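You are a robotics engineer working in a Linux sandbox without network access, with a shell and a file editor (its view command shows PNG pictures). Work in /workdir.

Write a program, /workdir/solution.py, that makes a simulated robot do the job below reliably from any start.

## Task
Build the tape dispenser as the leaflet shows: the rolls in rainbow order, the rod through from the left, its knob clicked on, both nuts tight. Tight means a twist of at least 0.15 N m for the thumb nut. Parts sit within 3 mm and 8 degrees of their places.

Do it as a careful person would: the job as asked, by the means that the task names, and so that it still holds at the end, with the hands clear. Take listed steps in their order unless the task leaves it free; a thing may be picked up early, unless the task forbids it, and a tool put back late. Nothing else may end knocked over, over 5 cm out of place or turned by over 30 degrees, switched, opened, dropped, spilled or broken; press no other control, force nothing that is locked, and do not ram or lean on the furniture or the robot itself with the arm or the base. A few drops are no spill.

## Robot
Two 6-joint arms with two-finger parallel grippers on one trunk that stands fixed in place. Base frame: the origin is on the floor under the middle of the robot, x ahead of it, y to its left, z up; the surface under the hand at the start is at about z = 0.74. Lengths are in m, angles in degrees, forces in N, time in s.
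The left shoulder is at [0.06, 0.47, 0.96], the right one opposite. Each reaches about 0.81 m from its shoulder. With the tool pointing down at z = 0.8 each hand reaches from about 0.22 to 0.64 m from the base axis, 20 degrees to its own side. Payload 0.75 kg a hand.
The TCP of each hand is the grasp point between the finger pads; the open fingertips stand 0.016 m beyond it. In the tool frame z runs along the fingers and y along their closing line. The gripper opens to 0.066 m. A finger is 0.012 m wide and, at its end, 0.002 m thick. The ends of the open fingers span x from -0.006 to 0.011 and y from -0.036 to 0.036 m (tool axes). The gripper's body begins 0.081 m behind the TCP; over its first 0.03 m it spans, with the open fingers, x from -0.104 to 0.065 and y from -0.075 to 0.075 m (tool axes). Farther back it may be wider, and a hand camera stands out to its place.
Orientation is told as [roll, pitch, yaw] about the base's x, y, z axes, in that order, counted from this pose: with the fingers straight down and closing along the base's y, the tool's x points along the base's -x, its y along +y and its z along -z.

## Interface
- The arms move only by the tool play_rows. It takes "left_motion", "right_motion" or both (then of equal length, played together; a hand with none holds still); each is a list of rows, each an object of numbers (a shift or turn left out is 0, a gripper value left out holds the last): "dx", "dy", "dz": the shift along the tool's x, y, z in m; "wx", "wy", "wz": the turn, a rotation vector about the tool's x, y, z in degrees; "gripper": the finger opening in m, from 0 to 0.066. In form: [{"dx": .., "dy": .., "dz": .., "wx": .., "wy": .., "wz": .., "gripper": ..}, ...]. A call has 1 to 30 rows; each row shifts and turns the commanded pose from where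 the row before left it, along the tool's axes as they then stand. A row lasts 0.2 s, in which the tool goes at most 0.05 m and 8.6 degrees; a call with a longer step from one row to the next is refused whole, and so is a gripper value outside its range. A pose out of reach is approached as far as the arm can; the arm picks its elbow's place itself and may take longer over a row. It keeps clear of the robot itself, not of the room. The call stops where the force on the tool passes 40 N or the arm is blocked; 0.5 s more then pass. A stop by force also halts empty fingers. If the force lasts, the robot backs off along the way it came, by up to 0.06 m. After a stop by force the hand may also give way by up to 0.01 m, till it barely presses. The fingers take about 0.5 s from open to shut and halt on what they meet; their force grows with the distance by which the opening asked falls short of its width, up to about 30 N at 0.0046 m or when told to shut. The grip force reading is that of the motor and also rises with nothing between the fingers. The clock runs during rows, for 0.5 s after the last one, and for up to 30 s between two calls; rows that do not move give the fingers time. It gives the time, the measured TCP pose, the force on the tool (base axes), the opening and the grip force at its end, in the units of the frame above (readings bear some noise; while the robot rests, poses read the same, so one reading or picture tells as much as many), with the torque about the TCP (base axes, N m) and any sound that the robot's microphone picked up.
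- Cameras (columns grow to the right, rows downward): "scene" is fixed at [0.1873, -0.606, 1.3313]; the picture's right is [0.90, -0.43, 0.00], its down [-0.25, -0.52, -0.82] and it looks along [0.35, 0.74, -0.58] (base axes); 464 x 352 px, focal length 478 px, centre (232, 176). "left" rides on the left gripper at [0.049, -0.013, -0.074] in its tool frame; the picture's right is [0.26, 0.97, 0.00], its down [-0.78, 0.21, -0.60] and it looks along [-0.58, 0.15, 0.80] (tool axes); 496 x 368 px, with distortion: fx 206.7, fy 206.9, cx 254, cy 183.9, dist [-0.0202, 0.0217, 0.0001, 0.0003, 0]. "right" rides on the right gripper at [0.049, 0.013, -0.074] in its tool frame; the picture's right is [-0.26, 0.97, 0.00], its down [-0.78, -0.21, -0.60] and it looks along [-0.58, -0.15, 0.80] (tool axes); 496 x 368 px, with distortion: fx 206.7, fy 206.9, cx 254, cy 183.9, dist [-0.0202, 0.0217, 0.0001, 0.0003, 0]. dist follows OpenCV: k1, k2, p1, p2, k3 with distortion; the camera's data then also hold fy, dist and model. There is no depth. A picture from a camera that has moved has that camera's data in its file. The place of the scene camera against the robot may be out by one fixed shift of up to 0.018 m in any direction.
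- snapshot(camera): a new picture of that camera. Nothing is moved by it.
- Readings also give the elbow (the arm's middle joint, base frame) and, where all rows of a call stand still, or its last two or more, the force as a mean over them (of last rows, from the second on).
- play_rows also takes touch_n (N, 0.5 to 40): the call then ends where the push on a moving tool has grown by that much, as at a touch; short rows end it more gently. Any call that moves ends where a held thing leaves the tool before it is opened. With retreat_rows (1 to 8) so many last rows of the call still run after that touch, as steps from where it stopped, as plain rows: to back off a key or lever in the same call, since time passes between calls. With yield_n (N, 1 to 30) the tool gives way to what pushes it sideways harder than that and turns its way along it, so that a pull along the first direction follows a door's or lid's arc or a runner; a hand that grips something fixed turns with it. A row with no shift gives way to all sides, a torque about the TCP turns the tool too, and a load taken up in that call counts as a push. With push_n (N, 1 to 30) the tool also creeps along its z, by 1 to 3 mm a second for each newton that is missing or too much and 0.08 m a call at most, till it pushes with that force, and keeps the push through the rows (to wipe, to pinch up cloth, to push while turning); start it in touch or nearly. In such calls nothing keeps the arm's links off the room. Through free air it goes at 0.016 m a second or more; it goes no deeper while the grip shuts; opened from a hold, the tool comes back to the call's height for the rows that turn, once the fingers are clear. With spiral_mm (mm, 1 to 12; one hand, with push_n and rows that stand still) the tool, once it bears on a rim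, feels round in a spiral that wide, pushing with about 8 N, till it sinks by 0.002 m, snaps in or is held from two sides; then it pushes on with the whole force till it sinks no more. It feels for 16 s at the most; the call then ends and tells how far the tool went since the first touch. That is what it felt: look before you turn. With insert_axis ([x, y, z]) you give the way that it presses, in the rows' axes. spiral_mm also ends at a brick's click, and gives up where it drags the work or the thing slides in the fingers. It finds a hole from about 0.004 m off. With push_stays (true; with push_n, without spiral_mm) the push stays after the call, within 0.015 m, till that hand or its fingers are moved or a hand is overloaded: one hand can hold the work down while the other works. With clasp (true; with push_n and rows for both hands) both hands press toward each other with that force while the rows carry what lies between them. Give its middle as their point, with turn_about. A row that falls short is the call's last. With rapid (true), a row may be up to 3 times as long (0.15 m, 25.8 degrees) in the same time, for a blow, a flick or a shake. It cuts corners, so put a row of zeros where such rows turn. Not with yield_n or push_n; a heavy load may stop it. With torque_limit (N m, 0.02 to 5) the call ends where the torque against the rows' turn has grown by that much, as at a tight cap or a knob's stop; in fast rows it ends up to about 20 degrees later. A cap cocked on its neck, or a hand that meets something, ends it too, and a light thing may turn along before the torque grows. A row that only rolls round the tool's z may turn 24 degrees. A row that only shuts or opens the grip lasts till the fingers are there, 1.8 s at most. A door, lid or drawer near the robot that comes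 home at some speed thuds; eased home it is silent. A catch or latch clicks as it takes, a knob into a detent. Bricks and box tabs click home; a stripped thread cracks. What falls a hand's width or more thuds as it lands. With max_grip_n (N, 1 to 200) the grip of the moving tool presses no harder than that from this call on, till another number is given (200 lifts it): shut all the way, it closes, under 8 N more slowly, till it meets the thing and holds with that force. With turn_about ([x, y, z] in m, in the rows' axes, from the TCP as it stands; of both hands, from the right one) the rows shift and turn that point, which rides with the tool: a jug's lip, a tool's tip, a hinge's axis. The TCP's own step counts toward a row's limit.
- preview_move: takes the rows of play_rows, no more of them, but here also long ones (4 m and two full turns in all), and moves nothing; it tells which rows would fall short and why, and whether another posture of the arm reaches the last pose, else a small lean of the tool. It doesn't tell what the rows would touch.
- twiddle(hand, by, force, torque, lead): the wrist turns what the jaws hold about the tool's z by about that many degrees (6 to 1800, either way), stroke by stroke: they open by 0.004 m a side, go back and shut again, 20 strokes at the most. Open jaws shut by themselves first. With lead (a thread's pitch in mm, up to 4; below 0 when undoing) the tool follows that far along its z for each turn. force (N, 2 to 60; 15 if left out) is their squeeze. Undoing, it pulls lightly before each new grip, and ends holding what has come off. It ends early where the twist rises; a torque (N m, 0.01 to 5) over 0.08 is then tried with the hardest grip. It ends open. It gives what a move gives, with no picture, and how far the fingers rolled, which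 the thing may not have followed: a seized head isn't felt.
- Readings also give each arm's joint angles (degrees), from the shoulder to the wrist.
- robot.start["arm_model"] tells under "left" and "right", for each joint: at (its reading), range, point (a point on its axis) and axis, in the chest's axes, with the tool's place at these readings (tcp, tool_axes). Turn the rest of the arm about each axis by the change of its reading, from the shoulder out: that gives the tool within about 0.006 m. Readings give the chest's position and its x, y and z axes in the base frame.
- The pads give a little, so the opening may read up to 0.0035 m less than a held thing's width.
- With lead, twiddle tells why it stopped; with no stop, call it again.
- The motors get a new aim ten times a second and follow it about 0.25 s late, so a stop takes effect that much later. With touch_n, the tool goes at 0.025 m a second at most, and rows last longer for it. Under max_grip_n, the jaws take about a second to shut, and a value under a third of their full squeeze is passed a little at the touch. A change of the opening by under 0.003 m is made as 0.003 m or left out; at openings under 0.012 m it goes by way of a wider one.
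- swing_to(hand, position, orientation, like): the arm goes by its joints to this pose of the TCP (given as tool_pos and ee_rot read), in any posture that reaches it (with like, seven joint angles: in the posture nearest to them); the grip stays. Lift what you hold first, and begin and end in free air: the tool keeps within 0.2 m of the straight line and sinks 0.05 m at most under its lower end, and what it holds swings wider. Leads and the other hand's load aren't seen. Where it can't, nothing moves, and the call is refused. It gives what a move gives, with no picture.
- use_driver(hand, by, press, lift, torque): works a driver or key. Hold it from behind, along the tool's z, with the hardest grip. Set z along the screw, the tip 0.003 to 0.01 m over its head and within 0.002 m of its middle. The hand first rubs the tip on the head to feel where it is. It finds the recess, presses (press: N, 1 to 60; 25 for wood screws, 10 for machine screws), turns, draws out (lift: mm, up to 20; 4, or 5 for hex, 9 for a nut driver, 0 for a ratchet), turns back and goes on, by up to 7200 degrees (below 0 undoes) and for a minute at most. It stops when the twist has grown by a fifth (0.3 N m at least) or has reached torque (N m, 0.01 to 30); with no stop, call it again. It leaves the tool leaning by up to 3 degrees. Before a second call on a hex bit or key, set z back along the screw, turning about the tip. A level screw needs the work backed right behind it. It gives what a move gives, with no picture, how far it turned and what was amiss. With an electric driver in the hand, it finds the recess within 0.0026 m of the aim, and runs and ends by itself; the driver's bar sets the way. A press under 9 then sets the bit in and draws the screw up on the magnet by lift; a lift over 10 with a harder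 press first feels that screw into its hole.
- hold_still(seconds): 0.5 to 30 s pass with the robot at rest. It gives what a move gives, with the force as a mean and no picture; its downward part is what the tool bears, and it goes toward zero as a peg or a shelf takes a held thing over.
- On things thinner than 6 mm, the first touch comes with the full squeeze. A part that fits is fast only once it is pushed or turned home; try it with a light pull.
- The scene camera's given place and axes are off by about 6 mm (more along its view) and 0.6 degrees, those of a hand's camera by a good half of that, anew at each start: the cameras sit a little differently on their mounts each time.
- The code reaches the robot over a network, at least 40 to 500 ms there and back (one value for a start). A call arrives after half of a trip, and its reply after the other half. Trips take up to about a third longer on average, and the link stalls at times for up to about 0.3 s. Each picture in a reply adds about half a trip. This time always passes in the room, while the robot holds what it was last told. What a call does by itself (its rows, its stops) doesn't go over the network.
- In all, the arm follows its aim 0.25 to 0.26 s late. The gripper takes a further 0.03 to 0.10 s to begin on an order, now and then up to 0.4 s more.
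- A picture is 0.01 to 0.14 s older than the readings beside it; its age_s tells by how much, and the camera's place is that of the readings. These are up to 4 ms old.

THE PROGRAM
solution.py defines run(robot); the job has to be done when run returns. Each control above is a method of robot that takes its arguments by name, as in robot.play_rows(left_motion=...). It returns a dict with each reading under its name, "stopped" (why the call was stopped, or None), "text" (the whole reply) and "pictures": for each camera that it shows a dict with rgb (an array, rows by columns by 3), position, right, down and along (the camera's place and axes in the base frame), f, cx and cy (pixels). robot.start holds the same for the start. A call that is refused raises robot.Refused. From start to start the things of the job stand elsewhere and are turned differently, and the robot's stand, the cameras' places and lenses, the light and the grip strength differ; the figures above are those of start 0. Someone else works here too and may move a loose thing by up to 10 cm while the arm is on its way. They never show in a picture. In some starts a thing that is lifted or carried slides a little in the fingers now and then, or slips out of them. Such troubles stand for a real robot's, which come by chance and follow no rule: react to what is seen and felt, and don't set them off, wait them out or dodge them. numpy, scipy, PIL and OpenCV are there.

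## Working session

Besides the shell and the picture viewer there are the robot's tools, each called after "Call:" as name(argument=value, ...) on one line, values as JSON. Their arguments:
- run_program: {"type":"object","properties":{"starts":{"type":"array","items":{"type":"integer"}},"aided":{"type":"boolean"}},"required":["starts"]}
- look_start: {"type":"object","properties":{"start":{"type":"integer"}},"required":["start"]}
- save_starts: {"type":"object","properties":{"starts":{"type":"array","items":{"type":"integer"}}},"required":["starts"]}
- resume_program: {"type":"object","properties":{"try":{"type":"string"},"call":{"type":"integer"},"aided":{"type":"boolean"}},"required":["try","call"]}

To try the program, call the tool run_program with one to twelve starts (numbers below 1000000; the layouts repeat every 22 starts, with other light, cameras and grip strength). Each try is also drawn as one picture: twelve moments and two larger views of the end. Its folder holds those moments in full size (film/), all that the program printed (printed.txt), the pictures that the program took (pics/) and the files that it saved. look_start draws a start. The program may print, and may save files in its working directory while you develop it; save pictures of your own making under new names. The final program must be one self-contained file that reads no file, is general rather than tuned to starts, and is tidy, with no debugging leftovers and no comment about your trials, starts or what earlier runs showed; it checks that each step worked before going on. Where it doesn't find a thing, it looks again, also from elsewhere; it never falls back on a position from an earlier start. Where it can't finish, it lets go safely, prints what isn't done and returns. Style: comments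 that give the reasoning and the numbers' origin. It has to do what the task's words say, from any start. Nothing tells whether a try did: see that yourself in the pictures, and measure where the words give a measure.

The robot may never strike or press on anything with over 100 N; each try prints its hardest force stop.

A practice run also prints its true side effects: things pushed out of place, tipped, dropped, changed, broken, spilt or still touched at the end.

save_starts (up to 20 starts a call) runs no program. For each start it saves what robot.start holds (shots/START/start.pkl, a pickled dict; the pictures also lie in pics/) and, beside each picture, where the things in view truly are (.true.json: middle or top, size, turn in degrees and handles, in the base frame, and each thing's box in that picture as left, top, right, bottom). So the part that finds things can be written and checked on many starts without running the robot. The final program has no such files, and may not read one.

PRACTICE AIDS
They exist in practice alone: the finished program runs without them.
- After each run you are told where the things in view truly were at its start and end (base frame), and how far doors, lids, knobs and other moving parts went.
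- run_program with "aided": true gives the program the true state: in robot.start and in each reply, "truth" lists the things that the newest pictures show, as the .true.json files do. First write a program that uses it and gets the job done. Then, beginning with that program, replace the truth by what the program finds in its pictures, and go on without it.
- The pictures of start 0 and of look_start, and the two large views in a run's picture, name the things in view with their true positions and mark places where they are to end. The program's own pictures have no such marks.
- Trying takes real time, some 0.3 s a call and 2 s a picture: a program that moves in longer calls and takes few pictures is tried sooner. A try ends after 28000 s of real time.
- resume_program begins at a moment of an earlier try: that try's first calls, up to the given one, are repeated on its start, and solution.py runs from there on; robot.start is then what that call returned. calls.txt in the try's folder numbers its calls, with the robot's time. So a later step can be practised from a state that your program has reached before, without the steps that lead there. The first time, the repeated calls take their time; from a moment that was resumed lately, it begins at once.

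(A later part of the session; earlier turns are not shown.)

```bash
cd /workdir && cat src/60_job.py
```

```text
# ---------------------------------------------------------------------------- the job

ROUNDS = 24
NUT = 24 * MM
STROKE = np.linspace(-160, 130, 16)  # of the last joint, with some way left for the final twist
ORDER = ["roll", "divider", "end plate", "rod", "knob", "bar", "nut"]  # as in the leaflet


class Job(Worker):
    """The steps of the leaflet."""

    def __init__(self, robot):
        super().__init__(robot)
        self.base = self.world.kit[0]
        self.station = None
        self.errand = None  # the part last taken, and where it was to go
        self.troubles = Trouble, robot.Refused, ValueError, IndexError  # the last two where a fit is left without data

    def place_base(self):
        """Slide the base to where both hands can work on it, held by the web between two pockets."""
        grasps = GRASPS["base"]
        if len(self.world.all("rod", "knob")) < 2:
            raise Trouble("the rod or its knob is nowhere to be seen")
        for _ in range(6):
            way = Station(self.planner).best_way(self.station)
            self.station = way[-1]
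            if Seat(None, self.station).has(self.base, 16, 8):
                return
            # A grip is good for as far along the way as its arm can follow.
            options = []
            for arm, grasp in itertools.product(self.arms, grasps.poses):
                tools = way[::3] @ grasp
                costs = self.planner.price(arm, tools, grasps.widths[0] + PLAY, lean_cost(tools), but=[self.base])
                costs[1:] += UNABLE * (np.abs(np.diff(arm.joints_for(tools), axis=0)).max(1) > 60)
                count = np.cumprod(costs < 16).sum()
                if count > 3:
                    options.append((costs[:count].max() - count, arm, grasp, way[:3 * count]))
            if not options:
                raise Trouble("no hand can slide the base")
            _, arm, grasp, leg = min(options, key=lambda option: option[0])
            trace("slide", arm.name, len(leg), len(way))
            self.park(self.planner.other(arm))
            self.take(arm, self.base, self.base.pose @ grasp, grasps.widths[0])
            self.go(arm, np.vstack([arm.joints, arm.joints_for(leg @ inv(self.base.local))]), 50)
            self.line_up(self.base, leg[-1], EYE, spread(4, 3))
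            level = shift(np.r_[self.base.pose[:2, 3], TABLE]) @ turn(Z, np.degrees(np.arctan2(*self.base.pose[1::-1, 0])))
            self.release(self.base, Seat(None, level), [arm])
        raise Trouble("the base does not get to its place")

    def lay(self, thing, seat):
        """Put a thing down on the table."""
        up = inv(seat.pose) @ mm(z=50) @ seat.pose
        eyes = self.present(thing, seat, up, [(0, 0, 0), up[:3, 3] / MM])
        self.move(thing, mm(z=8) @ seat.pose)
        self.line_up(thing, mm(z=8) @ seat.pose, EYE, spread(1.5, 2))
        self.move(thing, seat.pose, 15)
        self.release(thing, seat, eyes)

    def seat_roll(self, roll, seat):
        """A roll sinks 5 mm into its pocket, which is 2 mm wider than it."""
        eyes = self.present(roll, seat, mm(z=48), [(0, 0, -15), (0, 0, 20), (0, 0, 48)], X)
        point, limits = mm(z=-18), spread((0.6, 1.5, 2), (20, 2, 1.5))
        self.line_up(roll, seat.pose @ mm(z=48), point, 3 * limits)
        if self.feed(roll, seat, mm(z=9), -9 * Z, point, limits, eyes, yields=True):
            self.release(roll, seat, eyes)

    @staticmethod
    def low_side(thing, seat, axis, tilt):
        """Which end (+1 or -1 along an axis) of a tilted part is to go in first.

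        If the arm reaches that far, it is the end away from the shoulder, as the arm drifts that way
        when it meets something. After a mishap the other end has its turn.
        """
        arm, sides = thing.parent, np.array([1, -1])
        costs = posture_cost(arm.joints_for(seat.pose @ turn(np.cross(Z, axis), sides * tilt) @ inv(thing.local)))
        outward = sides * (seat.pose[:3, :3] @ axis @ unit(seat.pose[:3, 3] - arm.shoulder))
        return sides[np.argmin(costs - 1.5 * outward * (-2) ** (thing.mishaps % 2))]

    def seat_plate(self, plate, seat):
        """A slot is 11 mm deep and has 0.8 mm of play both ways, so one corner goes in first and then finds the slot's end."""
        side = self.low_side(plate, seat, Y, 9)
        corner = mm(0, 25 * side, PLATE_FOOT)

        def dipped(depth, inset=4, tilt=9):
            return mm(0, -inset * side, 11 - depth) @ corner @ turn(X, -side * tilt) @ inv(corner)

        eyes = self.present(plate, seat, dipped(-52), [(0, -22, -15), (0, 22, -15), (0, -15, 40), (0, 15, 40)], X)
        limits = spread((0.4, 1.5, 1.2), (2, 1.5, 0.7))
        self.move(plate, seat.pose @ dipped(-40))
        self.line_up(plate, seat.pose @ dipped(-40), corner, 3 * limits)
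        for _ in range(4):
            if not self.feed(plate, seat, dipped(-2.5), -9 * Z, corner, limits, eyes):
                return
            self.move(plate, seat.pose @ [dipped(5, -1), dipped(5.5, -1, 1), dipped(7, -0.5, 0)], 15)
            trace("   plate", f1(tw(inv(seat.pose) @ plate.pose)))
            self.look(eyes, seat.carrier, plate)
            trace("   plate", f1(tw(inv(seat.pose) @ plate.pose)))
            if (inv(seat.pose) @ plate.pose @ mm(0, -25 * side, PLATE_FOOT))[2, 3] < (PLATE_FOOT + 9) * MM:
                return self.release(plate, seat, eyes)

    def seat_rod(self, rod, seat):
        """The holes leave the rod 0.9 mm all round. It is aimed a little low, or it would lift the plates."""
        eyes = self.present(rod, seat, mm(RUN_UP["rod"]), [(-84, 0, 0), (-105, 0, 0), (-150, 0, 0)])
        tip, limits = mm(ROD_TIP), spread((2, 0.6, 0.6), (20, 0.5, 0.5))
        for slot in SLOTS:
            face = slot - (4.5 if slot in SLOTS[::6] else 2) - seat.local[0, 3] / MM
            if not self.feed(rod, seat, mm(face - 3 - ROD_TIP, 0, -0.3), 13 * X, tip, limits, eyes, yields=True):
                return
        self.move(rod, seat.pose @ mm(1.5, 0, -0.5), 12)
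        for thing in self.world.all("rod", "roll", *PLATES):
            thing.fast = True
        self.release(rod, seat, eyes)

    def seat_knob(self, knob, seat):
        """The rod's tip stands 12 mm out of the last plate. The other hand holds its head against the push."""
        arm, rod = knob.parent, self.world.all("rod")[0]
        backer = self.planner.other(arm)
        self.present(knob, seat, mm(RUN_UP["knob"]), [(-3, 0, 0), (32, 0, 0)])
        rival = arm.solids(arm.joints_for(seat.pose @ inv(knob.local)), arm.width)
        costs, tools = self.planner.handling(backer, rod, rod.pose, PLAY, GRASPS["rod"].costs == 0, rival)
        if costs.min() >= UNABLE:
            raise Trouble("no hand can hold the rod against the knob")
        self.take(backer, rod, tools[costs.argmin()], GRASPS["rod"].widths[costs.argmin()])
        self.sounds, rod_seat = "", Seat(self.base, SEATS["rod", "base"][0])
        try:
            self.press({backer: self.base.pose[:3, :3] @ (2, 0, -1)})
            self.feed(knob, seat, mm(15, 0, -0.6), -9 * X, mm(-10), spread((2, 0.6, 0.6), (20, 1, 1)), [arm], tries=4)
            knob.fast = self.squeeze(knob, rod)
            if knob.fast:
                self.release(knob, seat, [arm])
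            else:
                self.withdraw(arm)
        finally:
            self.release(rod, rod_seat, [backer])

    def squeeze(self, knob, rod):
        """Press the knob and the rod together, harder step by step, and tell whether it has clicked.

        It takes 9 N as the joints are asked for it, and the grips slide from 15 N on. Pressing makes the hands
        climb, with the rod and the plates, so they bear down as well.
        """
        axis, clicked = self.base.pose[:3, 0], False
        pushes = {knob.parent: -axis, rod.parent: axis}
        homes = {arm: arm.pose for arm in pushes}
        trims = {arm: 0 * Z for arm in pushes}
        for newtons in range(3, 15, 2):
            drifts = {arm: (arm.pose @ TIPS - homes[arm] @ TIPS)[:3, 3] for arm in pushes}
            closed = np.mean([drifts[arm] @ push for arm, push in pushes.items()])
            for arm, drift in drifts.items():
                trims[arm] -= 0.7 * (drift - drift @ axis * axis)
            reply = self.press({arm: newtons * (push - 0.25 * Z) for arm, push in pushes.items()},
                               {arm: shift(trims[arm] + closed * push) @ homes[arm] for arm, push in pushes.items()})
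            trace("   squeeze", newtons, f1(tw(inv(rod.pose) @ knob.pose)[:3]), *(f1(self.base.pose[:3, :3].T @ v) for arm in pushes for v in (arm.force, (arm.pose - homes[arm])[:3, 3] / MM)))
            clicked = "snap" in self.sounds or "click" in self.sounds
            if clicked or reply["stopped"]:
                break
        for newtons in (4, 0):
            self.press({arm: -newtons * Z for arm in pushes})
        return clicked

    def seat_bar(self, bar, seat):
        """The holes leave the studs 0.7 mm all round, so they are found one after the other, with the bar tilted."""
        side = self.low_side(bar, seat, X, 4.5)
        first, second = mm(side * np.flip(STUDS), 0, -6)

        def dipped(depth):  # the second hole stands 11 mm higher
            return mm(z=STUD_TOP - COLLAR_TOP - depth) @ first @ turn(Y, 4.5 * side) @ inv(first)

        eyes = self.present(bar, seat, dipped(-14), [(x, 0, 20) for x in STUDS])
        limits = spread((0.45, 0.45, 1.2), (2, 0.6, 0.4))
        if (self.feed(bar, seat, dipped(-2.5), -8.5 * Z, first, limits, eyes, yields=True)
                and self.feed(bar, seat, dipped(8.5), -8.5 * Z, second, limits, eyes, yields=True)):
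            self.move(bar, seat.pose @ mm(z=(12, 1)), 15)
            self.release(bar, seat, eyes)

    def seat_nut(self, nut, seat):
        """A nut meets its stud 14 mm above its seat, and slides on till the thread takes, 6 mm above it."""
        eyes = self.present(nut, seat, mm(z=28), [(0, 0, 0), (0, 0, 6), (0, 0, 28)])
        if self.feed(nut, seat, mm(z=16.5), -9.5 * Z, mm(z=-7.5), spread((0.4, 0.4, 1.2), (1, 1, 30)), eyes):
            self.world.all("bar")[0].fast = True
            self.release(nut, Seat(self.base, seat.local @ mm(z=6)), eyes)

    def put(self, thing, seat):
        """Each way of fitting lets go only if it has worked."""
        fit = {"roll": self.seat_roll, "divider": self.seat_plate, "end plate": self.seat_plate, "rod": self.seat_rod,
               "knob": self.seat_knob, "bar": self.seat_bar, "nut": self.seat_nut}[thing.kind] if seat.carrier else self.lay
        fit(thing, seat)
        if thing.parent in self.arms:
            raise Trouble(f"the {thing.name} does not go home")

    def tighten(self, nut, seat):
        """Run a nut down with strokes of the last joint, whose axis is brought onto the stud's."""
        def tools(arm):
            height = (inv(seat.pose) @ nut.pose)[2, 3] / MM
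            joints = np.tile(arm.joints_for(seat.pose @ mm(z=height + FINGERTIP) @ TOOL_DOWN), (len(STROKE), 1))
            joints[:, 5] = arm.side * STROKE
            return arm.pose_at(joints)

        arm = min(self.arms, key=lambda arm: self.planner.price(arm, tools(arm), NUT + PLAY, but=[nut]).sum())
        self.park(self.planner.other(arm))
        self.travel(arm, above(tools(arm)[0]))
        self.look([arm], self.base, nut)
        self.descend(arm, nut, tools(arm)[0], NUT)
        for _ in range(16):
            self.settle(arm, tools(arm)[0], mm(z=FINGERTIP), spread((0.8, 0.8, 1.2), (0.8, 0.8, 10)))
            if norm((arm.pose @ TIPS - tools(arm)[0] @ TIPS)[:3, 3]) > 2.2 * MM:  # the jaws' edges would flip it away
                self.glide(arm, mm(z=(8, 0)) @ tools(arm)[0], 30)
                continue
            self.grip(arm, 0, max_grip_n=200)
            if arm.width < NUT - 4 * MM:
                break
            trace("   stroke", f1(tw(inv(seat.pose) @ nut.pose)[:3]), "hand", f1(tw(inv(tools(arm)[0]) @ arm.pose)), "%.1f" % (arm.width / MM))
            self.press({arm: -5 * Z})
            reply = self.twist(arm, STROKE[-1] - STROKE[0], 8, torque_limit=0.2)
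            if reply["stopped"]:
                self.press({arm: -12 * Z})
                nut.fast = bool(self.twist(arm, min(30, HIGHEST[5] - arm.side * arm.joints[5]), 1.5, torque_limit=0.35)["stopped"])
            self.press({arm: 0 * Z})
            if nut.fast:
                break
            self.grip(arm, NUT + PLAY)
            self.twist(arm, STROKE[0] - arm.side * arm.joints[5], 8)
            self.look([arm], self.base, nut)
        self.let_go(arm, arm.width + 6 * MM)
        self.look([arm], self.base, nut)
        trace("   nut", f1(tw(inv(seat.pose) @ nut.pose)[:3]))
        nut.fast = nut.fast and seat.has(nut, 2.8, 15)
        if not nut.fast:
            raise Trouble("a nut is not tight yet")

    def twist(self, arm, degrees, step, **options):
        """Roll the hand clockwise, by a step a row."""
        rolls = np.linspace(0, degrees, int(abs(degrees) / step) + 2)[1:]
        reply = self.play({arm: arm.inverse(arm.command) + np.outer(rolls, arm.side * np.eye(6)[5])}, **options)
        trace("      twist %.0f" % degrees, "q6 %.0f" % arm.joints[5], reply[arm.name + "_wrist_torque"], f1(arm.force))
        return reply

    def open_seats(self, kind):
        """The seats on the base that still lack their part of this kind, and the parts that are not in place."""
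        seats, things = [], self.world.all(kind)
        for number, local in enumerate(SEATS[kind, "base"]):
            seat = Seat(self.base, local)
            there = [thing for thing in things if thing.parent is self.base and thing.number in (None, number)
                     and (seat.has(thing, 13, 30) if thing.fast or kind == "nut" else seat.has(thing) and kind not in RUN_UP)]
            if there:
                things.remove(there[0])
            else:
                seats.append(seat)
        return seats, things

    def fetch(self, kind, seats, things):
        """Bring one part to its seat, or at least to where it can be taken better."""
        if not things:
            raise Trouble(f"a {kind} is nowhere to be seen")
        things = [thing for thing in things if self.base.shape.hulls[0].distance(
            (inv(self.base.pose) @ thing.pose)[:3, 3] * (1, 1, 0)) < 10 * MM] or things  # what lies on the base is in the way
        if kind == "roll":
            # A roll whose pocket holds another one has to wait for that to go.
            free = [roll for roll in things if not any(
                Seat(self.base, SEATS[kind, "base"][roll.number]).has(other, 15, 181) for other in things if other is not roll)]
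            thing = min(free or things, key=lambda roll: min(take[0].min() for take in self.planner.takes(roll).values()))
            seat = Seat(self.base, SEATS[kind, "base"][thing.number])
        else:
            thing, seat = self.planner.pairing(things, seats)
        for _ in range(4):
            cost, arm, tool, width, place = self.planner.transfer(thing, seat)
            trace("fetch", thing.name, arm.name, "%.1f" % cost, "lean %.0f" % tilt_of(tool), "to", place.carrier and place.carrier.name, f1(place.local[:3, 3] / MM))
            if cost >= UNABLE:
                raise Trouble(f"no hand can take the {thing.name}")
            self.errand = thing, place
            self.take(arm, thing, tool, width)
            self.withdraw(arm, 15)
            if place is None:
                self.shed(thing)
                raise Trouble(f"the {thing.name} had to be laid out anew")
            self.put(thing, place)
            if place is seat:
                return

    def step(self):
        """Do the first thing that is not done. False if there is none."""
        for seat, nut in itertools.product(SEATS["nut", "base"], self.world.all("nut")):
            if not nut.fast and Seat(self.base, seat).has(nut, 13, 30):
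                self.tighten(nut, Seat(self.base, seat))
                return True
        for kind in ORDER:
            seats, things = self.open_seats(kind)
            if seats:
                self.fetch(kind, seats, things)
                return True
        return False

    def withdraw(self, arm, farther=0):
        """Take a hand out of the work, with the part that it holds, by the way it came."""
        thing = self.world.load(arm)
        if thing is self.base:
            self.world.forget(thing)
            self.let_go(arm, arm.width + 6 * MM)
        elif thing and thing.kind in RUN_UP:
            offset = (inv(self.base.pose @ SEATS[thing.kind, "base"][0]) @ thing.pose)[:3, 3] / MM
            if norm(offset[1:]) < 12 and -0.2 < offset[0] / RUN_UP[thing.kind] < 0.9:
                self.move(thing, shift((RUN_UP[thing.kind] - offset[0]) * MM * self.base.pose[:3, 0]) @ thing.pose, 20)
        if farther or arm.pose[2, 3] < TABLE + 0.085:
            self.glide(arm, mm(z=farther) @ above(arm.pose), 40)

    def unload(self, thing, attempt):
        """Get rid of a part that is still held after some trouble: in its place, else where it can be taken anew."""
        if attempt > 3:
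            return self.shed(thing)
        if attempt == 2:
            self.survey()
        places = [self.errand[1]] if attempt < 3 else self.planner.stopovers(thing)
        places = [place for place in places if place and place.carrier in (None, *self.world.things)]
        cost, place, _ = self.planner.setting(thing, places) if places else (UNABLE, None, None)
        return self.put(thing, place) if cost < UNABLE else self.unload(thing, attempt + 1)

    def shed(self, thing):
        """Lower a part onto the bare mat as it hangs in the hand, without needing to see it."""
        arm, hanging = thing.parent, thing.pose.copy()
        hanging[:3, 3] = 0
        hanging[2, 3] = -carry(hanging, thing.shape.inset(0))[:, 2].min()
        for margin in (0.04, 0.02, 0.005):
            tools = self.planner.free_spots(thing, hanging, np.arange(0, 360, 45), margin) @ inv(thing.local)
            costs = self.planner.price(arm, tools, WIDE, 20 * norm(tools[:, :2, 3] - (0.4, 0)))
            if costs.min(initial=UNABLE) < UNABLE:
                self.travel(arm, mm(z=50) @ tools[costs.argmin()])
                self.glide(arm, tools[costs.argmin()], 20)
                self.world.forget(thing)
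                return self.let_go(arm, WIDE)
        raise Trouble(f"there is no room to put the {thing.name} down")

    def build(self):
        """Work through the leaflet. After any trouble, and at the end, everything is looked over anew."""
        attempt = 0
        for _ in range(ROUNDS):
            try:
                for arm in self.arms:
                    self.withdraw(arm)
                for thing in filter(None, map(self.world.load, self.arms)):
                    attempt += 1
                    self.unload(thing, attempt)
                attempt = 0
                self.survey()
                trace_state(self, "survey")
                if self.base not in self.world.things:
                    raise Trouble("the base is nowhere to be seen")
                if not any(thing.parent is self.base for thing in self.world.things):
                    self.place_base()
                if not self.step():
                    return
                for _ in KIT * 2:
                    trace_state(self, "")
                    if not self.step():
                        break
            except self.troubles as trouble:
                print("Looking again:", trouble)
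                trace_trouble(self, trouble)
                if self.errand:
                    self.errand[0].mishaps += 1

    def leave(self):
        """Put down what is still held, take the hands away, and tell what is not done."""
        for arm in self.arms:
            with suppress(*self.troubles):
                self.withdraw(arm)
                if self.world.load(arm):
                    self.shed(self.world.load(arm))
                self.park(arm)
        undone = [f"{len(seats)} x {kind} not in place" for kind in ORDER for seats in self.open_seats(kind)[:1] if seats]
        undone += ["a nut not tight" for thing in self.world.kit if thing.kind == "nut" and not thing.fast]
        print("Not done: " + ", ".join(undone) if undone else "The dispenser is built.")


def run(robot):
    job = Job(robot)
    job.build()
    job.leave()
```

```bash
cd /workdir && cat src/45_find.py
```

```text
# ---------------------------------------------------------------------------- finding things

# The air over the table, in cells of 4 mm at some heights (mm).
CELL = 4 * MM
GRID = np.moveaxis(np.mgrid[0.16:0.84:CELL, -0.52:0.52:CELL], 0, -1)
LEVELS = np.array([2, 6, 10, 15, 21, 28, 36, 46, 58, 72, 86, 100])
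LEVEL_OF = np.abs(np.arange(101)[:, None] - LEVELS).argmin(1)
HUES = np.exp(1j * np.radians([0, 27, 55, 130, 215, 275]))  # of the rainbow's colours


def cell_of(points):
    cells = np.clip((points[..., :2] - GRID[0, 0]) / CELL + 0.5, 0, np.subtract(GRID.shape[:2], 1)).astype(np.int32)
    return cells[..., 0], cells[..., 1]


def disc(radius):
    return cv2.getStructuringElement(cv2.MORPH_ELLIPSE, (2 * radius + 1,) * 2)


def middle(tints):
    return complex(np.median(np.real(tints)), np.median(np.imag(tints)))


def tops_of(things):
    """The height (mm) of these things over each cell."""
    tops = np.zeros(GRID.shape[:2], np.float32)
    for thing in things:
        for hull in [] if isinstance(thing.parent, Arm) else thing.shape.hulls:
            corners = carry(thing.pose, hull.corners)
            outline = cv2.convexHull(np.stack(cell_of(corners)[::-1], -1))
            tops = np.maximum(tops, cv2.fillConvexPoly(0 * tops, outline, (corners[:, 2].max() - TABLE) / MM))
    return tops


def mismatch(shape, poses, pictures, samples, cap):
    """For each pose: how far its edges lie from like edges in the pictures, as a share of the cap (pixels)."""
    rows = np.unique(np.linspace(0, len(shape.edges) - 1, samples).astype(int))
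    # A pose that is hardly seen must not win, so each starts with a few poor samples.
    total, count = np.full(len(poses), 0.3 * len(rows)), np.full(len(poses), 0.4 * len(rows))
    for picture in pictures:
        between = inv(picture.pose) @ poses
        shown = np.flatnonzero(picture.inside(picture.pixels(between[:, :3, 3]), -10))
        for near in np.array_split(shown, len(shown) // 1500 + 1):
            turned = np.swapaxes(between[near, :3, :3], 1, 2)
            places, tangents, seen = shape.facing(-dot(turned, between[near, None, :3, 3]), rows)
            places, tangents = carry(between[near], places), tangents @ turned
            along = tangents[..., :2] * places[..., 2:] - places[..., :2] * tangents[..., 2:]
            bins = np.rint(np.arctan2(along[..., 0], -along[..., 1]) / np.pi * EDGE_BINS).astype(int) % EDGE_BINS
            distance = picture.edge_distance[(bins, *picture.index(picture.pixels(places)))]
            seen &= distance < 255
            total[near] += (np.minimum(distance / (4 * cap), 1) * seen).sum(1)
            count[near] += seen.sum(1)
    return total / count


def apart(kind, poses, pose):
    """How far (m) each of the poses leaves a thing's corners from where one pose has them, its symmetry aside."""
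    corners = np.vstack([hull.corners for hull in SHAPES[kind].hulls])
    return KDTree(carry(pose, corners)).query(carry(poses, corners[::3]))[0].max(-1)


def convincing(thing):
    """The share of edge samples that a true pose finds at least; a wrong one finds up to half by chance.

    A rack is found before its load, which hides many of its edges.
    """
    return 0.52 if thing.kind in CARRIERS[1:] else 0.7


class Clutter:
    """How high the things that are not part of the kit stand, at the most."""

    def __init__(self, heights):
        self.heights = heights.astype(np.float32)
        self.distances = cv2.distanceTransform((heights == 0).astype(np.uint8), cv2.DIST_L2, 3) * CELL

    def height(self, points):
        heights = self.heights[cell_of(points)]
        return np.where(heights > 0, TABLE + heights * MM, 0)

    def distance(self, points):
        return self.distances[cell_of(points)]


class Search:
    """Finds things anywhere in a set of pictures that were taken while nothing moved."""

    def __init__(self, world, pictures):
        self.world, self.pictures = world, pictures
        self.seen = self.full = None

    def mat_tint(self, arm):
        """The commonest colour that a camera sees on the middle of the table."""
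        if arm not in self.world.mat:
            spots = np.insert(GRID[30:110:4, 65:195:4].reshape(-1, 2), 2, TABLE, 1)
            tints = np.concatenate([np.where(picture.hidden, np.nan, picture.tints())[picture.index(picture.project(spots))]
                                    for picture in self.pictures if picture.arm is arm])
            tints = tints[~np.isnan(tints)]
            self.world.mat[arm] = max(tints[::len(tints) // 200 + 1], key=lambda tint: (np.abs(tints - tint) < 0.09).sum())
        return self.world.mat[arm]

    def background(self, picture):
        """Mask of the bare mat, and of the bare wood of the base and the racks."""
        tints, bright = picture.tints(), picture.rgb.mean(2)
        relative = tints / self.mat_tint(picture.arm)
        mask = (np.abs(relative.real - 1.12) < 0.58) & (np.abs(relative.imag) < 0.22)
        parts = picture.cover([(thing.shape, thing.pose_in(picture)) for thing in self.world.things if thing.kind not in CARRIERS], 1)
        for carrier in self.world.all(*CARRIERS):
            bare = picture.cover([(carrier.shape, carrier.pose)], 0) & ~parts & ~picture.hidden
            if bare.any():
                mask |= bare & (np.abs(tints - middle(tints[bare])) < 0.16) & (bright > 0.55 * np.median(bright[bare]))
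        return mask

    def carve(self):
        """A cell is empty if the background shows through it; full is the belief, from 0 to 1, that it is not."""
        seen, empty = np.zeros((2, len(LEVELS), *GRID.shape[:2]), np.float32)
        for picture in self.pictures:
            told = ~picture.hidden & (picture.rgb[..., 2] < 250)
            background = self.background(picture) & told
            for k, level in enumerate(LEVELS):
                index = picture.index(picture.project(np.insert(GRID, 2, TABLE + level * MM, 2)))
                seen[k] += told[index]
                empty[k] += background[index]
        self.seen = seen[0] >= 2
        self.full = np.clip(1 - 2.5 * empty / (seen + 0.1), 0, 1)
        self.full[:2] = self.full[:3].max(0)  # the sides of metal parts mirror the mat

    def clutter(self):
        """What fills cells and is no known thing."""
        heights = np.r_[0, LEVELS + 4][np.cumprod(self.full > 0.6, 0).sum(0)].astype(np.float32)
        heights[(cv2.dilate(tops_of(self.world.things), disc(2)) > 0) | (heights < 8)] = 0
        heights[GRID[..., 0] < (BEAM_X + 25) * MM] = 0  # the beam hides this strip
        # Specks are dropped; gaps are closed where a spot of the mat's colour has carved into something.
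        return Clutter(cv2.morphologyEx(cv2.morphologyEx(heights, cv2.MORPH_OPEN, disc(3)), cv2.MORPH_CLOSE, disc(4)))

    def guesses(self, kind, turns, count, piled, near):
        """The likeliest poses for a thing that lies, turned in one of the given ways, on the table or piled on known things."""
        tops = tops_of(self.world.things)
        unknown = self.full * (LEVELS[:, None, None] > cv2.dilate(tops, disc(1)))
        # Leaflets and other mats are wider than any thing of the kit; only near a lost thing are they searched.
        allowed = cv2.morphologyEx(unknown[0], cv2.MORPH_OPEN, disc(19 if kind in CARRIERS else 9)) < 0.5
        if near is not None:
            allowed = (allowed | piled) & (norm(GRID - near[:2]) < 0.14)
        wanted = self.seen & allowed & (cv2.morphologyEx(unknown[:8 if piled else 2].max(0), cv2.MORPH_CLOSE, disc(5)) > 0.3)
        stride = 2 if kind in LONG else 1
        cells = np.argwhere(wanted[::stride, ::stride]) * stride
        tops, unknown = np.pad(cv2.erode(tops, disc(1)) * piled, 40), np.pad(unknown * allowed, ((0,), (40,), (40,)))
        strides, shape = np.array([tops.shape[1], 1]), SHAPES[kind]
        some = self.world.random.permutation(len(shape.inset(0)))[:40]
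        places, layers, best = ((cells + 40) @ strides)[:, None], np.array([shape.inset(by)[some] for by in (0, 3, -8)]), []
        for turned in turns:
            points = carry(turned, layers)
            under, inside, outside = places + (np.rint(points[..., :2] / CELL).astype(int) @ strides)[:, None]
            rise = (tops.take(under) - points[0, :, 2] / MM).max(1)
            levels = tops.size * LEVEL_OF.take((rise[:, None] + points[1:, None, :, 2] / MM).astype(int), mode="clip")
            score = (2 * unknown.take(inside + levels[0]) - unknown.take(outside + levels[1])).mean(1)
            keep = np.argsort(-score)[:10 * count // len(turns)]
            best.append((score[keep], shift(np.c_[GRID[tuple(cells[keep].T)], TABLE + rise[keep] * MM]) @ turned))
        scores, poses = (np.concatenate(each) for each in zip(*best))
        # No single spot may take up all guesses: each further one there counts a little less.
        spots = np.rint(poses[:, :2, 3] / 0.03) @ (100, 1)
        order = np.lexsort((-scores, spots))
        scores[order] -= 5 * (np.arange(len(order)) - np.searchsorted(spots[order], spots[order])) / count
        return poses[np.argsort(-scores)[:count]]

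    def refine(self, kind, poses, doubt, others):
        """The few poses, unlike each other and inside none of the others, that fit best after a random walk downhill."""
        shape = SHAPES[kind]

        def fittest(poses, costs, count):
            poses, chosen = poses[np.argsort(costs)[:30 * count]], []
            for other in others:
                cores = carry(inv(other.pose) @ poses, shape.inset(6)[::3])
                poses = poses[np.min([hull.distance(cores).min(1) for hull in other.shape.hulls], 0) > -1 * MM]
            while len(poses) and len(chosen) < count:
                chosen.append(poses[0])
                poses = poses[apart(kind, poses, poses[0]) > 7 * MM]
            return np.reshape(chosen, (-1, 4, 4))

        poses = fittest(poses, mismatch(shape, poses, self.pictures, 30, 7), 12)
        for size in np.geomspace(0.9, 0.2, 8):
            steps = self.world.random.normal(size=(len(poses), 24, 6)) @ doubt.T * size
            steps[:, 0] = 0
            tried = poses[:, None] @ screw(steps)
            costs = mismatch(shape, tried.reshape(-1, 4, 4), self.pictures, 80, 2 + 3 * size).reshape(-1, 24)
            poses, costs = tried[np.arange(len(poses)), costs.argmin(1)], costs.min(1)
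        return fittest(poses, costs, 3)

    def views_of(self, pose, count):
        """The pictures that show a place largest."""
        spots = carry(pose, np.outer((-0.02, 0, 0.02), X))
        return sorted(self.pictures, key=lambda picture: norm(picture.pose[:3, 3] - spots[1])
                      + picture.hidden[picture.index(picture.project(spots))].mean())[:count]

    def accept(self, thing, poses, doubt, parent, least, samples=None, enough=1.0):
        """Take the pose that finds the greatest share of its edges, if that is over the least. Returns the share, or 0."""
        world, saved, best = self.world, self.world.save(), (0, None)
        for pose in poses:
            pictures = self.views_of(pose, 20 if thing.kind in CARRIERS else 8)
            world.set(thing, pose, doubt, parent)
            share, count = world.adjust(pictures, [thing])[thing]
            trace_try(thing, pose, share, count)
            if count >= (samples or len(thing.shape.edges)) and share > max(least, best[0] + 0.02):
                best = share, world.save()
            world.restore(saved, pictures)
            if best[0] > enough:
                break
        world.restore(best[1] or saved, self.pictures)
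        return best[0]

    def seated(self, thing, seat, least, samples=None):
        return self.accept(thing, combine(seat.pose, IN_SEAT.get(thing.kind, EYE)), ANYHOW / 3, seat.carrier, least, samples, 0.8)

    def find(self, thing, near=None):
        """Look in the free seats first, then for the thing lying plainly, then for it leaning on something.

        A lost thing may also hang where it left the hand, or be poorly seen between its neighbours.
        """
        world, kind, least = self.world, thing.kind, convincing(thing)
        seats = sorted(free_seats(world, kind), key=lambda seat: mismatch(thing.shape, seat.pose[None], self.pictures, 200, 4)[0])
        doubt = ON_TABLE if kind in CARRIERS else ANYHOW
        ways = (turns_of(kind), 1000, False), (turns_of(kind, world.random), 12000, True)
        return (any(self.seated(thing, seat, least) for seat in seats[:2])
                or any(self.accept(thing, self.refine(kind, self.guesses(kind, *way, near), doubt, world.things), doubt, None, least)
                       for way in ways)
                or near is not None and (self.around(thing, thing.pose, doubt / 2, [] if kind in LONG else world.things, least)
                                         or any(self.seated(thing, seat, least - 0.1) for seat in seats if seat.has(thing, 13, 30))))

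    def around(self, thing, pose, doubt, others, least, samples=None):
        """Search four times as far round a pose as the thing is expected to move."""
        poses = self.refine(thing.kind, pose @ screw(self.world.random.normal(size=(1500, 6)) @ doubt.T * 4), doubt, others)
        return self.accept(thing, poses, doubt, thing.parent, least, samples)

    def track(self, thing):
        """Follow a thing that may have moved a little. False if it is not there, None if it is out of sight."""
        world, saved, pose, doubt = self.world, self.world.save(), thing.pose, play_of(thing)
        seat = next((seat for seat in seats_on(world.things, thing.kind) if seat.carrier is thing.parent and seat.has(thing, 13, 30)), None)
        if seat and seat.has(thing):  # starting from the seat each time, errors cannot add up
            world.set(thing, seat.pose, doubt / 1.5, seat.carrier)
        else:
            world.loosen(thing, doubt)
        share, count = world.adjust(self.views_of(pose, 10), [thing], 6)[thing]
        trace_track(self, thing, pose, share, count)
        if count >= 12 and share < convincing(thing) + 0.1:
            if seat:
                share = self.seated(thing, seat, share + 0.04, 0.7 * count) or share
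            if not thing.fast:
                others = [other for other in world.things if seat and other is not thing]
                share = self.around(thing, pose, doubt, others, max(share + 0.04, convincing(thing)), 0.7 * count) or share
            trace_track(self, thing, pose, share, 0)
        if count < 12 or share < min(convincing(thing) - 0.1, 0.55 if thing.parent else 1):
            world.restore(saved, self.pictures)
            return None if count < 12 or thing.fast else False
        return True

    def take_stock(self):
        """Check each known thing and search for the others: the carriers first, as their bare wood shows up the parts."""
        world, arms_before = self.world, self.world.covariance[:36, :36].copy()
        for group in (world.kit[:len(CARRIERS)], world.kit[len(CARRIERS):]):
            for thing in group:
                if thing in world.things and thing.parent not in world.arms and self.track(thing) is False:
                    world.forget(thing)
            self.carve()
            for near in (False, True):
                for thing in group:
                    if thing not in world.things and not (near and thing.local is EYE):
                        self.find(thing, thing.pose[:3, 3] if near else None)
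        # The search has used each picture many times over, so the estimate is made once more from its old doubts.
        for thing in world.things:
            world.set(thing, thing.pose, play_of(thing), thing.parent)
        world.covariance = block_diag(arms_before, *(world.covariance[thing.columns, thing.columns] for thing in world.kit))
        world.adjust(self.pictures, world.things, 3)
        if len({picture.arm for picture in self.pictures}) > 1:  # one hand alone sees too little of the table
            world.clutter = self.clutter()
        rolls = world.all("roll")
        hues = np.array([HUES[roll.number] if roll.parent in world.arms else self.hue_of(roll) for roll in rolls])
        for k, number in zip(*linear_sum_assignment(np.abs(hues[:, None] - HUES) ** 2)):
            rolls[k].number, rolls[k].name = number, RAINBOW[number] + " roll"

    def hue_of(self, roll):
        """The hue of a roll's tape, as a complex number of size 1."""
        normals = turn(X, SPINS)[:, :3, 2] @ roll.pose[:3, :3].T
        spots, tints = roll.pose[:3, 3] + 21 * MM * normals, []
        for picture in self.views_of(roll.pose, 10):
            index = picture.index(picture.project(spots))
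            facing = (dot(normals, unit(picture.pose[:3, 3] - spots)) > 0.3) & (normals[:, 2] > normals[:, 2].max() - 0.4)
            tints.extend(picture.tints()[index][facing & ~picture.hidden[index]])
        return np.exp(1j * np.angle(middle(tints))) if tints else 0


def turns_of(kind, random=None):
    """A thing's plain ways to lie, at every yaw; with a random source, leaning ones."""
    turns = combine(turn(Z, np.arange(0, 360, 4 if kind in LONG else 10)), RESTS[kind])
    turns[:, :3, 3] = 0
    if random and kind not in CARRIERS:
        leans = random.normal(size=(700, 6)) * spread(0, (8, 8, 2) if kind in LONG else (25, 25, 5))
        return screw(leans) @ turns[random.integers(len(turns), size=len(leans))]
    chosen = []
    while len(turns):
        chosen.append(turns[0])
        turns = turns[angle_between(turns[:, None], combine(turns[0], SYMMETRY[kind])).min(1) > 1]
    return np.array(chosen)
```

```bash
cd /workdir && cat dev/loader.py dev/lib.py; cat p o t m v; ls dev tmp | head -80; df -h . | tail -1; ls runs | tail -15
```

```text
import sys; sys.path.insert(0,'/workdir/dev')
from drive import *
@guard
def run(robot):
    job=begin(robot)
    job.build(); job.leave(); save(job,'done')
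"""Loads src/*.py into one namespace for offline work."""
import os
os.environ['OPENBLAS_NUM_THREADS']='1'
import glob,pickle,time,sys
JOB=None
def trace(*a): print(*(['#%d'%JOB.robot.n] if JOB else []),*a)
def trace_picture(rig,p):
    p.i=rig.robot.n; os.makedirs('looks',exist_ok=True); cv2.imwrite(f'looks/{p.i}.png',p.rgb[:,:,::-1])
def trace_move(arm,before,path,commands,pull):
    with open('moves.pkl','ab') as f: pickle.dump((arm.name,before,path,commands,pull,arm.joints),f)
for _f in sorted(glob.glob('/workdir/src/*.py')): exec(compile(open(_f).read(),_f,'exec'))
np.set_printoptions(suppress=True,linewidth=200,precision=2,floatmode='fixed',sign=' ')
def load(run):
    s=int(run.split('start')[1]); start=pickle.load(open(f'/workdir/shots/{s}/start.pkl','rb'))
    W=World(start); P=[]
    for n,d in start['pictures'].items(): p=W.picture(n,d); p.i=0; P.append(p)
    for i,l in enumerate(pickle.load(open(f'/workdir/runs/{run}/log.pkl','rb'))):
        if l['name']=='snapshot':
            for a in W.arms: a.update(l['last'])
            for n,d in l['r']['pictures'].items(): p=W.picture(n,d); p.i=i+1; P.append(p)
    return W,P
KIND={'dispenser base':'base','plate holder':'plate rack','tape holder':'roll rack','rod rest':'rest','spotted tape roll':'roll','divider':'divider','end plate':'end plate','dispenser rod':'rod','rod knob':'knob','tear bar':'bar','thumb nut':'nut'}
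def draw(W,p,things=None,s=3,box=None,robot=False,gam=0.75):
    p.aim(p.jitter); things=W.things if things is None else things
    im=((p.rgb[:,:,::-1]/255)**gam*255).astype('u1')
    x0,y0,x1,y1=box or (0,0,496,368)
    im=cv2.warpAffine(im,np.array([[s,0,-s*x0+(s-1)/2],[0,s,-s*y0+(s-1)/2]],float),(int((x1-x0)*s),int((y1-y0)*s)),flags=cv2.INTER_CUBIC)
    def pts(P,c,r=1):
        for u in (p.project(P)-(x0,y0))*s+(s-1)/2:
            if abs(u).max()<4000: cv2.circle(im,tuple(np.round(u*16).astype(int)),int(r*16),c,-1,cv2.LINE_AA,4)
    if things:
        for r,P,t in W.visible(p,things): pts(P,(0,0,255),1 if s>1.6 else .5)
    if robot:
        for sh,pose in p.robot_solids():
            for h in sh.hulls: pts(carry(pose,h.points),(0,255,0),1.5)
    cv2.putText(im,str(getattr(p,'i','')),(5,20),0,0.7,(0,255,255),2)
    return im
def around(W,p,c,half,s,things=None,**k):
    p.aim(p.jitter); u=np.round(p.project(np.array(c))).astype(int); return draw(W,p,things,s,(u[0]-half,u[1]-half,u[0]+half,u[1]+half),**k)
def montage(ims,n,f):
    ims=list(ims)
    while len(ims)%n: ims.append(ims[0]*0)
    cv2.imwrite(f,np.vstack([np.hstack(ims[i:i+n]) for i in range(0,len(ims),n)]))
def tw(M): return twist_of(M)/spread(1,1)
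def calib(W):
    for a in W.arms: print(a.name,a.offsets,'mount',tw(a.mount@inv(a.read_mount)),'root',tw(shift(-a.shoulder)@a.root@shift(a.shoulder)))
def best_views(W,P,thing,n,local=(0,0,0),key=None):
    """pictures in which a local point of a thing is nearest and not hidden by the fingers"""
    c=carry(thing.pose,np.array([local])*MM)[0]; out=[]
    for p in P:
        p.aim(p.jitter); u=p.project(c)
        if p.inside(u,15) and not p.cover(p.robot_solids(),4)[int(u[1]),int(u[0])]: out.append((norm(p.pose[:3,3]-c)/p.focal[0],p))
    out.sort(key=lambda x:x[0]); return c,[p for d,p in out[:n]]
def zoomed(W,p,c,half_mm,size=330,**k):
    p.aim(p.jitter); d=(c-p.pose[:3,3])@p.pose[:3,2]; h=half_mm*MM/d*p.focal[0]; u=p.project(np.array(c))
    return cv2.resize(draw(W,p,k.pop('things',None),size/2/h,(u[0]-h,u[1]-h,u[0]+h,u[1]+h),**k),(size,size))
def calls(run):
    out=[]
    with open(f'/workdir/runs/{run}/log.pkl','rb') as f:
        while True:
            try: out.append(pickle.load(f))
            except Exception: return out
def jac(arm,q):
    M=arm.forward(q); D=arm.forward(q+.01*np.eye(6))
    return np.c_[D[:,:3,3]-M[:3,3],Rotation.from_matrix(D[:,:3,:3]@M[:3,:3].T).as_rotvec()].T/(.01*DEG)
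def plan_view(W,tag='',s=2,extra=()):
    h=W.clutter.heights; im=cv2.applyColorMap(np.clip(h,0,255).astype('u1'),cv2.COLORMAP_JET); im[h==0]=30
    im=cv2.resize(im[::-1,::-1],None,fx=s,fy=s,interpolation=cv2.INTER_NEAREST)
    col=dict(red=(0,0,255),orange=(0,140,255),yellow=(0,255,255),green=(0,200,0),blue=(255,120,0),violet=(255,0,170))
    for sh,pose,c in [(t.shape,t.pose,col.get(t.name.split()[0],(220,220,220))) for t in W.things]+list(extra):
        for hull in sh.hulls:
            u=(GRID[-1,-1]-carry(pose,hull.corners)[:,:2])[:,::-1]/CELL*s+s/2
            cv2.polylines(im,[cv2.convexHull((u*16).astype('i4'))],True,c,1,cv2.LINE_AA,4)
    cv2.putText(im,tag,(5,im.shape[0]-8),0,0.5,(255,255,255),1); return im
def trace_try(thing,pose,share,count):
    if os.environ.get('V'): print("   try", thing.name, pose[:3, 3] / MM, "%.2f" % share, count, tw(inv(pose) @ thing.pose))
def f1(v): return '['+' '.join('%.1f'%x for x in np.ravel(v))+']'
SEEN=[]
def trace_track(S,thing,pose,share,count):
    d=tw(inv(pose)@thing.pose)
    SEEN.append('%s %.2f/%d d%.1f,%.1f'%(thing.name[:7],share,count,norm(d[:3]),skew(thing.kind,pose,thing.pose)))
    if share<.6 or share>1 and len(S.pictures)>4: trace('   LOW',thing.name,'%.2f/%d'%(share,count),f1(d))
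    if share<.6 and len(S.pictures)<5: dump_look(S.world,S.pictures,[thing],'low')
def light(p):
    import copy
    p=copy.copy(p)
    for k in('features','edge_distance','hidden','glare'): p.__dict__.pop(k,None)
    return p
def dump_look(W,pictures,things,tag='look'):
    os.makedirs('looks',exist_ok=True); P=[light(p) for p in pictures]
    for p in P: p.rgb=None
    c=W.clutter; W.clutter=None
    pickle.dump((W,P,things),open(f'looks/{tag}{pictures[-1].i:04d}.pkl','wb')); W.clutter=c
def trace_look(job,pictures,things):
    trace('   see',''.join(p.arm.name[0] for p in pictures),' | '.join(SEEN)); SEEN.clear(); dump_look(job.world,pictures,things)
def get_look(run,n):
    d=sorted(glob.glob(f'/workdir/runs/*{run}'))[-1]; W,P,T=pickle.load(open(sorted(glob.glob(f'{d}/looks/*{int(n):04d}.pkl'))[0],'rb'))
    for p in P: p.rgb=cv2.imread(f'{d}/looks/{p.i}.png')[:,:,::-1].copy()
    return W,P,T
def state(run,n=-1):
    d=sorted(glob.glob(f'/workdir/runs/*{run}'))[-1]; F=sorted(glob.glob(d+'/state*.pkl'))
    return pickle.load(open(F[n] if n<0 else f'{d}/state{n:04d}.pkl','rb'))
def why(job,arm,q,width,but=(),rival=None):
    """what limits the room of a hand at these joints"""
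    P=job.planner; S=arm.solids(q[None],width); out={}
    for t in job.world.things:
        if t not in but and t.parent not in job.arms: out[t.name]=min(out.get(t.name,99),gaps(S[:2],[(t.shape,t.pose)],.03)[0]/MM,gaps(S[2:],[(t.shape,t.pose)],.03)[0]/MM/2.5)
    out['beam']=min(gaps(S[:2],[(BEAM,EYE)],.03)[0]/MM,gaps(S[2:],[(BEAM,EYE)],.03)[0]/MM/2.5)
    o=P.other(arm); out['rival']=(gaps(S,rival or o.solids(o.joints,o.width),.06)[0]/MM-15)/3
    for nm,G in(('fingers',S[:2]),('body',S[2:])):
        p=np.hstack([carry(M,h.points) for s,M in G for h in s.hulls])[0]; out['clutter '+nm]=(p[:,2]-job.world.clutter.height(p)).min()/MM
    out['table']=(p[:,2].min()-TABLE)/MM*.4
    return f1(q)+' '+', '.join('%s %.1f'%kv for kv in out.items() if kv[1]<9.9)
Thing.mishaps=0; Thing.fast=False; Arm.in_step=True
def truly(L,n,name,near=None):
    """true centres (mm, base frame), yaw and tilt of the things of this name at call n"""
    T=L[n]['r'].get('truth',[]); b=next(t for k in range(n,-1,-1) for t in L[k]['r'].get('truth',[]) if t['name']=='dispenser base')
    B=shift(np.r_[b['centre'][:2],TABLE])@turn(Z,b['yaw'])
    out=[np.r_[(inv(B)@shift(t['centre']))[:3,3]/MM,(t['yaw']-b['yaw']+90)%180-90,t['tilt']] for t in T if name in t['name']]
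    return min(out,key=lambda x:norm(x[:3]-near),default=np.zeros(5)) if near else out
def story(run,a,b,name,arm='left',at=None):
    """true place (base axes) of the named thing nearest to a hand, beside the hand's estimated tips, call by call"""
    L=calls(run); A=(get_look(run,at)[0] if at else state(run)).arms[arm=='right']
    for n in range(a,b):
        r=L[n]['r']
        if 'left_tool_pos' not in r or arm+'_motion' not in L[n]['k']: continue
        A.update(r); b_=next(t for k in range(n,-1,-1) for t in L[k]['r'].get('truth',[]) if t['name']=='dispenser base')
        B=shift(np.r_[b_['centre'][:2],TABLE])@turn(Z,b_['yaw']); M=inv(B)@A.pose@TIPS
        print(n,f1(truly(L,n,name,tuple(M[:3,3]/MM))),'tips',f1(M[:3,3]/MM),'z',M[:2,2],'w %.1f'%(A.width/MM),f1(A.force),'base',f1(np.array(b_['centre'][:2])/MM),b_['yaw'])
def pictures_of(run,W,a,b):
    """the pictures that a try took between two calls"""
    run=sorted(glob.glob(f'/workdir/runs/*{run}'))[-1].split('/')[-1]; L=calls(run); P=[]; keep=[(x.read_pose,x.joints,x.width) for x in W.arms]
    for n in range(a,b):
        if L[n]['name']=='snapshot':
            arm=W.arms[L[n]['k']['camera']=='right']; r=next(L[k]['r'] for k in range(n,0,-1) if 'left_tool_pos' in L[k]['r'])
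            for x in W.arms: x.update(r)
            D=dict(L[0]['r']['pictures'][arm.name]); M=arm.read_pose@arm.read_mount
            D.update(rgb=cv2.imread(f'/workdir/runs/{run}/looks/{n}.png')[:,:,::-1].copy(),position=M[:3,3],right=M[:3,0],down=M[:3,1],along=M[:3,2]); p=Picture(D,arm,W.arms); p.i=n; P.append(p)
    for x,k in zip(W.arms,keep): x.read_pose,x.joints,x.width=k
    return P
def explain(W,t,n=4):
    """the best-reaching tool poses on a thing, and what is in their way"""
    class J: pass
    J.world=W; J.arms=W.arms; J.planner=Planner(W)
    for a in W.arms:
        tools,num,c=holds(t.kind,t.pose); q=a.joints_for(tools); w=GRASPS[t.kind].widths[num]+PLAY
        full=J.planner.price(a,tools,w,c,but=[t]); pc=posture_cost(q)+c
        for k in np.argsort(full+pc)[:n]: print(a.name[0],'grasp',num[k],'w%.0f tilt %.0f'%(w[k]/MM-9,tilt_of(tools[k])),'cost %.1f/%.1f'%(full[k],pc[k]),why(J,a,q[k],w[k],[t],[(BEAM,mm(-900))]))
#!/bin/bash
# p start from to: lines of the latest run's log
d=$(ls -d /workdir/runs/${R:-*}_start$1 | tail -1); grep -v ' stock ' $d/out.txt | sed 's/  */ /g' | awk -v a=$2 -v b=$3 '{if (match($0,/#[0-9]+/)) n=substr($0,RSTART+1,RLENGTH-1)+0; if (n>=a && n<=b) print}' | sed -E "s/play_rows \{.(left|right) hand out of reach[^(]*\(row [0-9]+: /REACH /; s/ \| [a-z ]+ [0-9.]+\/0 / > /g" | awk '{k=($2=="REACH"); if (!(k&&p)) print; p=k}' | cut -c1-${W:-150}
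#!/bin/bash
# prints out.txt of the latest run (optionally of start $1)
d=$(ls -d /workdir/runs/*_start${1:-*} | tail -1); echo $d; sed 's/  */ /g' $d/out.txt | cut -c1-${W:-220}
#!/bin/bash
# t run [before]: troubles of a run, with some lines before each
for d in /workdir/runs/$1_start*; do echo "=== $(basename $d)"; grep -v ' stock \|^ *[~^]' $d/out.txt | sed 's/  */ /g' | grep -B${2:-0} --no-group-separator 'Looking again\|Error\|STATE done' | cut -c1-${W:-170}; done
#!/usr/bin/env python3
# m cols scale x0,y0,x1,y1|- files... -> tmp/a.png
import sys,cv2,numpy as np
n=int(sys.argv[1]); s=float(sys.argv[2]); ims=[]
for f in sys.argv[4:]:
    im=cv2.imread(f)
    if sys.argv[3]!='-': x0,y0,x1,y1=map(int,sys.argv[3].split(',')); im=im[y0:y1,x0:x1]
    im=cv2.resize(im,None,fx=s,fy=s,interpolation=cv2.INTER_AREA if s<1 else cv2.INTER_CUBIC)
    if ims: im=cv2.resize(im,ims[0].shape[1::-1])
    cv2.putText(im,f.split('/')[-1][:-4],(4,im.shape[0]-6),0,.5,(0,255,255),1); ims.append(im)
while len(ims)%n: ims.append(ims[0]*0)
cv2.imwrite('/workdir/tmp/a.png',np.vstack([np.hstack(ims[i:i+n]) for i in range(0,len(ims),n)]))
#!/usr/bin/env python3
# v run half_mm n... : overlays of looks -> tmp/a.png
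import sys; sys.path.insert(0,'/workdir/dev')
from lib import *
ims=[]; run=sys.argv[1]; h=float(sys.argv[2])
for n in sys.argv[3:]:
    if ':' in n: run,n=n.split(':')
    W,P,T=get_look('start'+run if '_' not in run else run,n)
    for p in P: ims.append(zoomed(W,p,T[-1].pose_in(p)[:3,3],h,380,things=T) if h else draw(W,p,T,1.25))
montage(ims,min(len(ims),4 if h else 3),'/workdir/tmp/a.png')
dev:
__pycache__
armfit.py
armfit2.py
basefit.py
bot.py
drive.py
kin.py
lib.py
loader.py
probe.py
rec.py
shapefit.py
surveyopt.py
vis0.py

tmp:
004_start0.pkl
004_start7.pkl
a.png
a.py
b.png
b.py
c.py
c2.py
d.py
d1.txt
d2.txt
d2a.txt
d2b.txt
e1.py
e16.pkl
e2.py
e4.pkl
e9.pkl
f.py
f0.pkl
f0.txt
f1.pkl
f1.txt
f10.pkl
f11.pkl
f12.pkl
f13.pkl
f14.pkl
f15.pkl
f16.pkl
f17.pkl
f18.pkl
f19.pkl
f2.pkl
f20.pkl
f21.pkl
f3.pkl
f4.pkl
f5.pkl
f6.pkl
f7.pkl
f8.pkl
f9.pkl
final.py
g.py
h.py
j.py
k.py
kp.py
limit
m0.png
m1.png
m7.png
mask.py
mv.py
o1.txt
o2.txt
s.py
s2.py
sag.py
sag2.py
src_018
t.py
/dev/vda        252G  8.1G   74G  10% /
018_start2
018_start7
018_start9
019_start23
019_start25
019_start26
019_start27
019_start28
019_start30
019_start32
019_start36
019_start37
019_start38
019_start39
019_start40
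```

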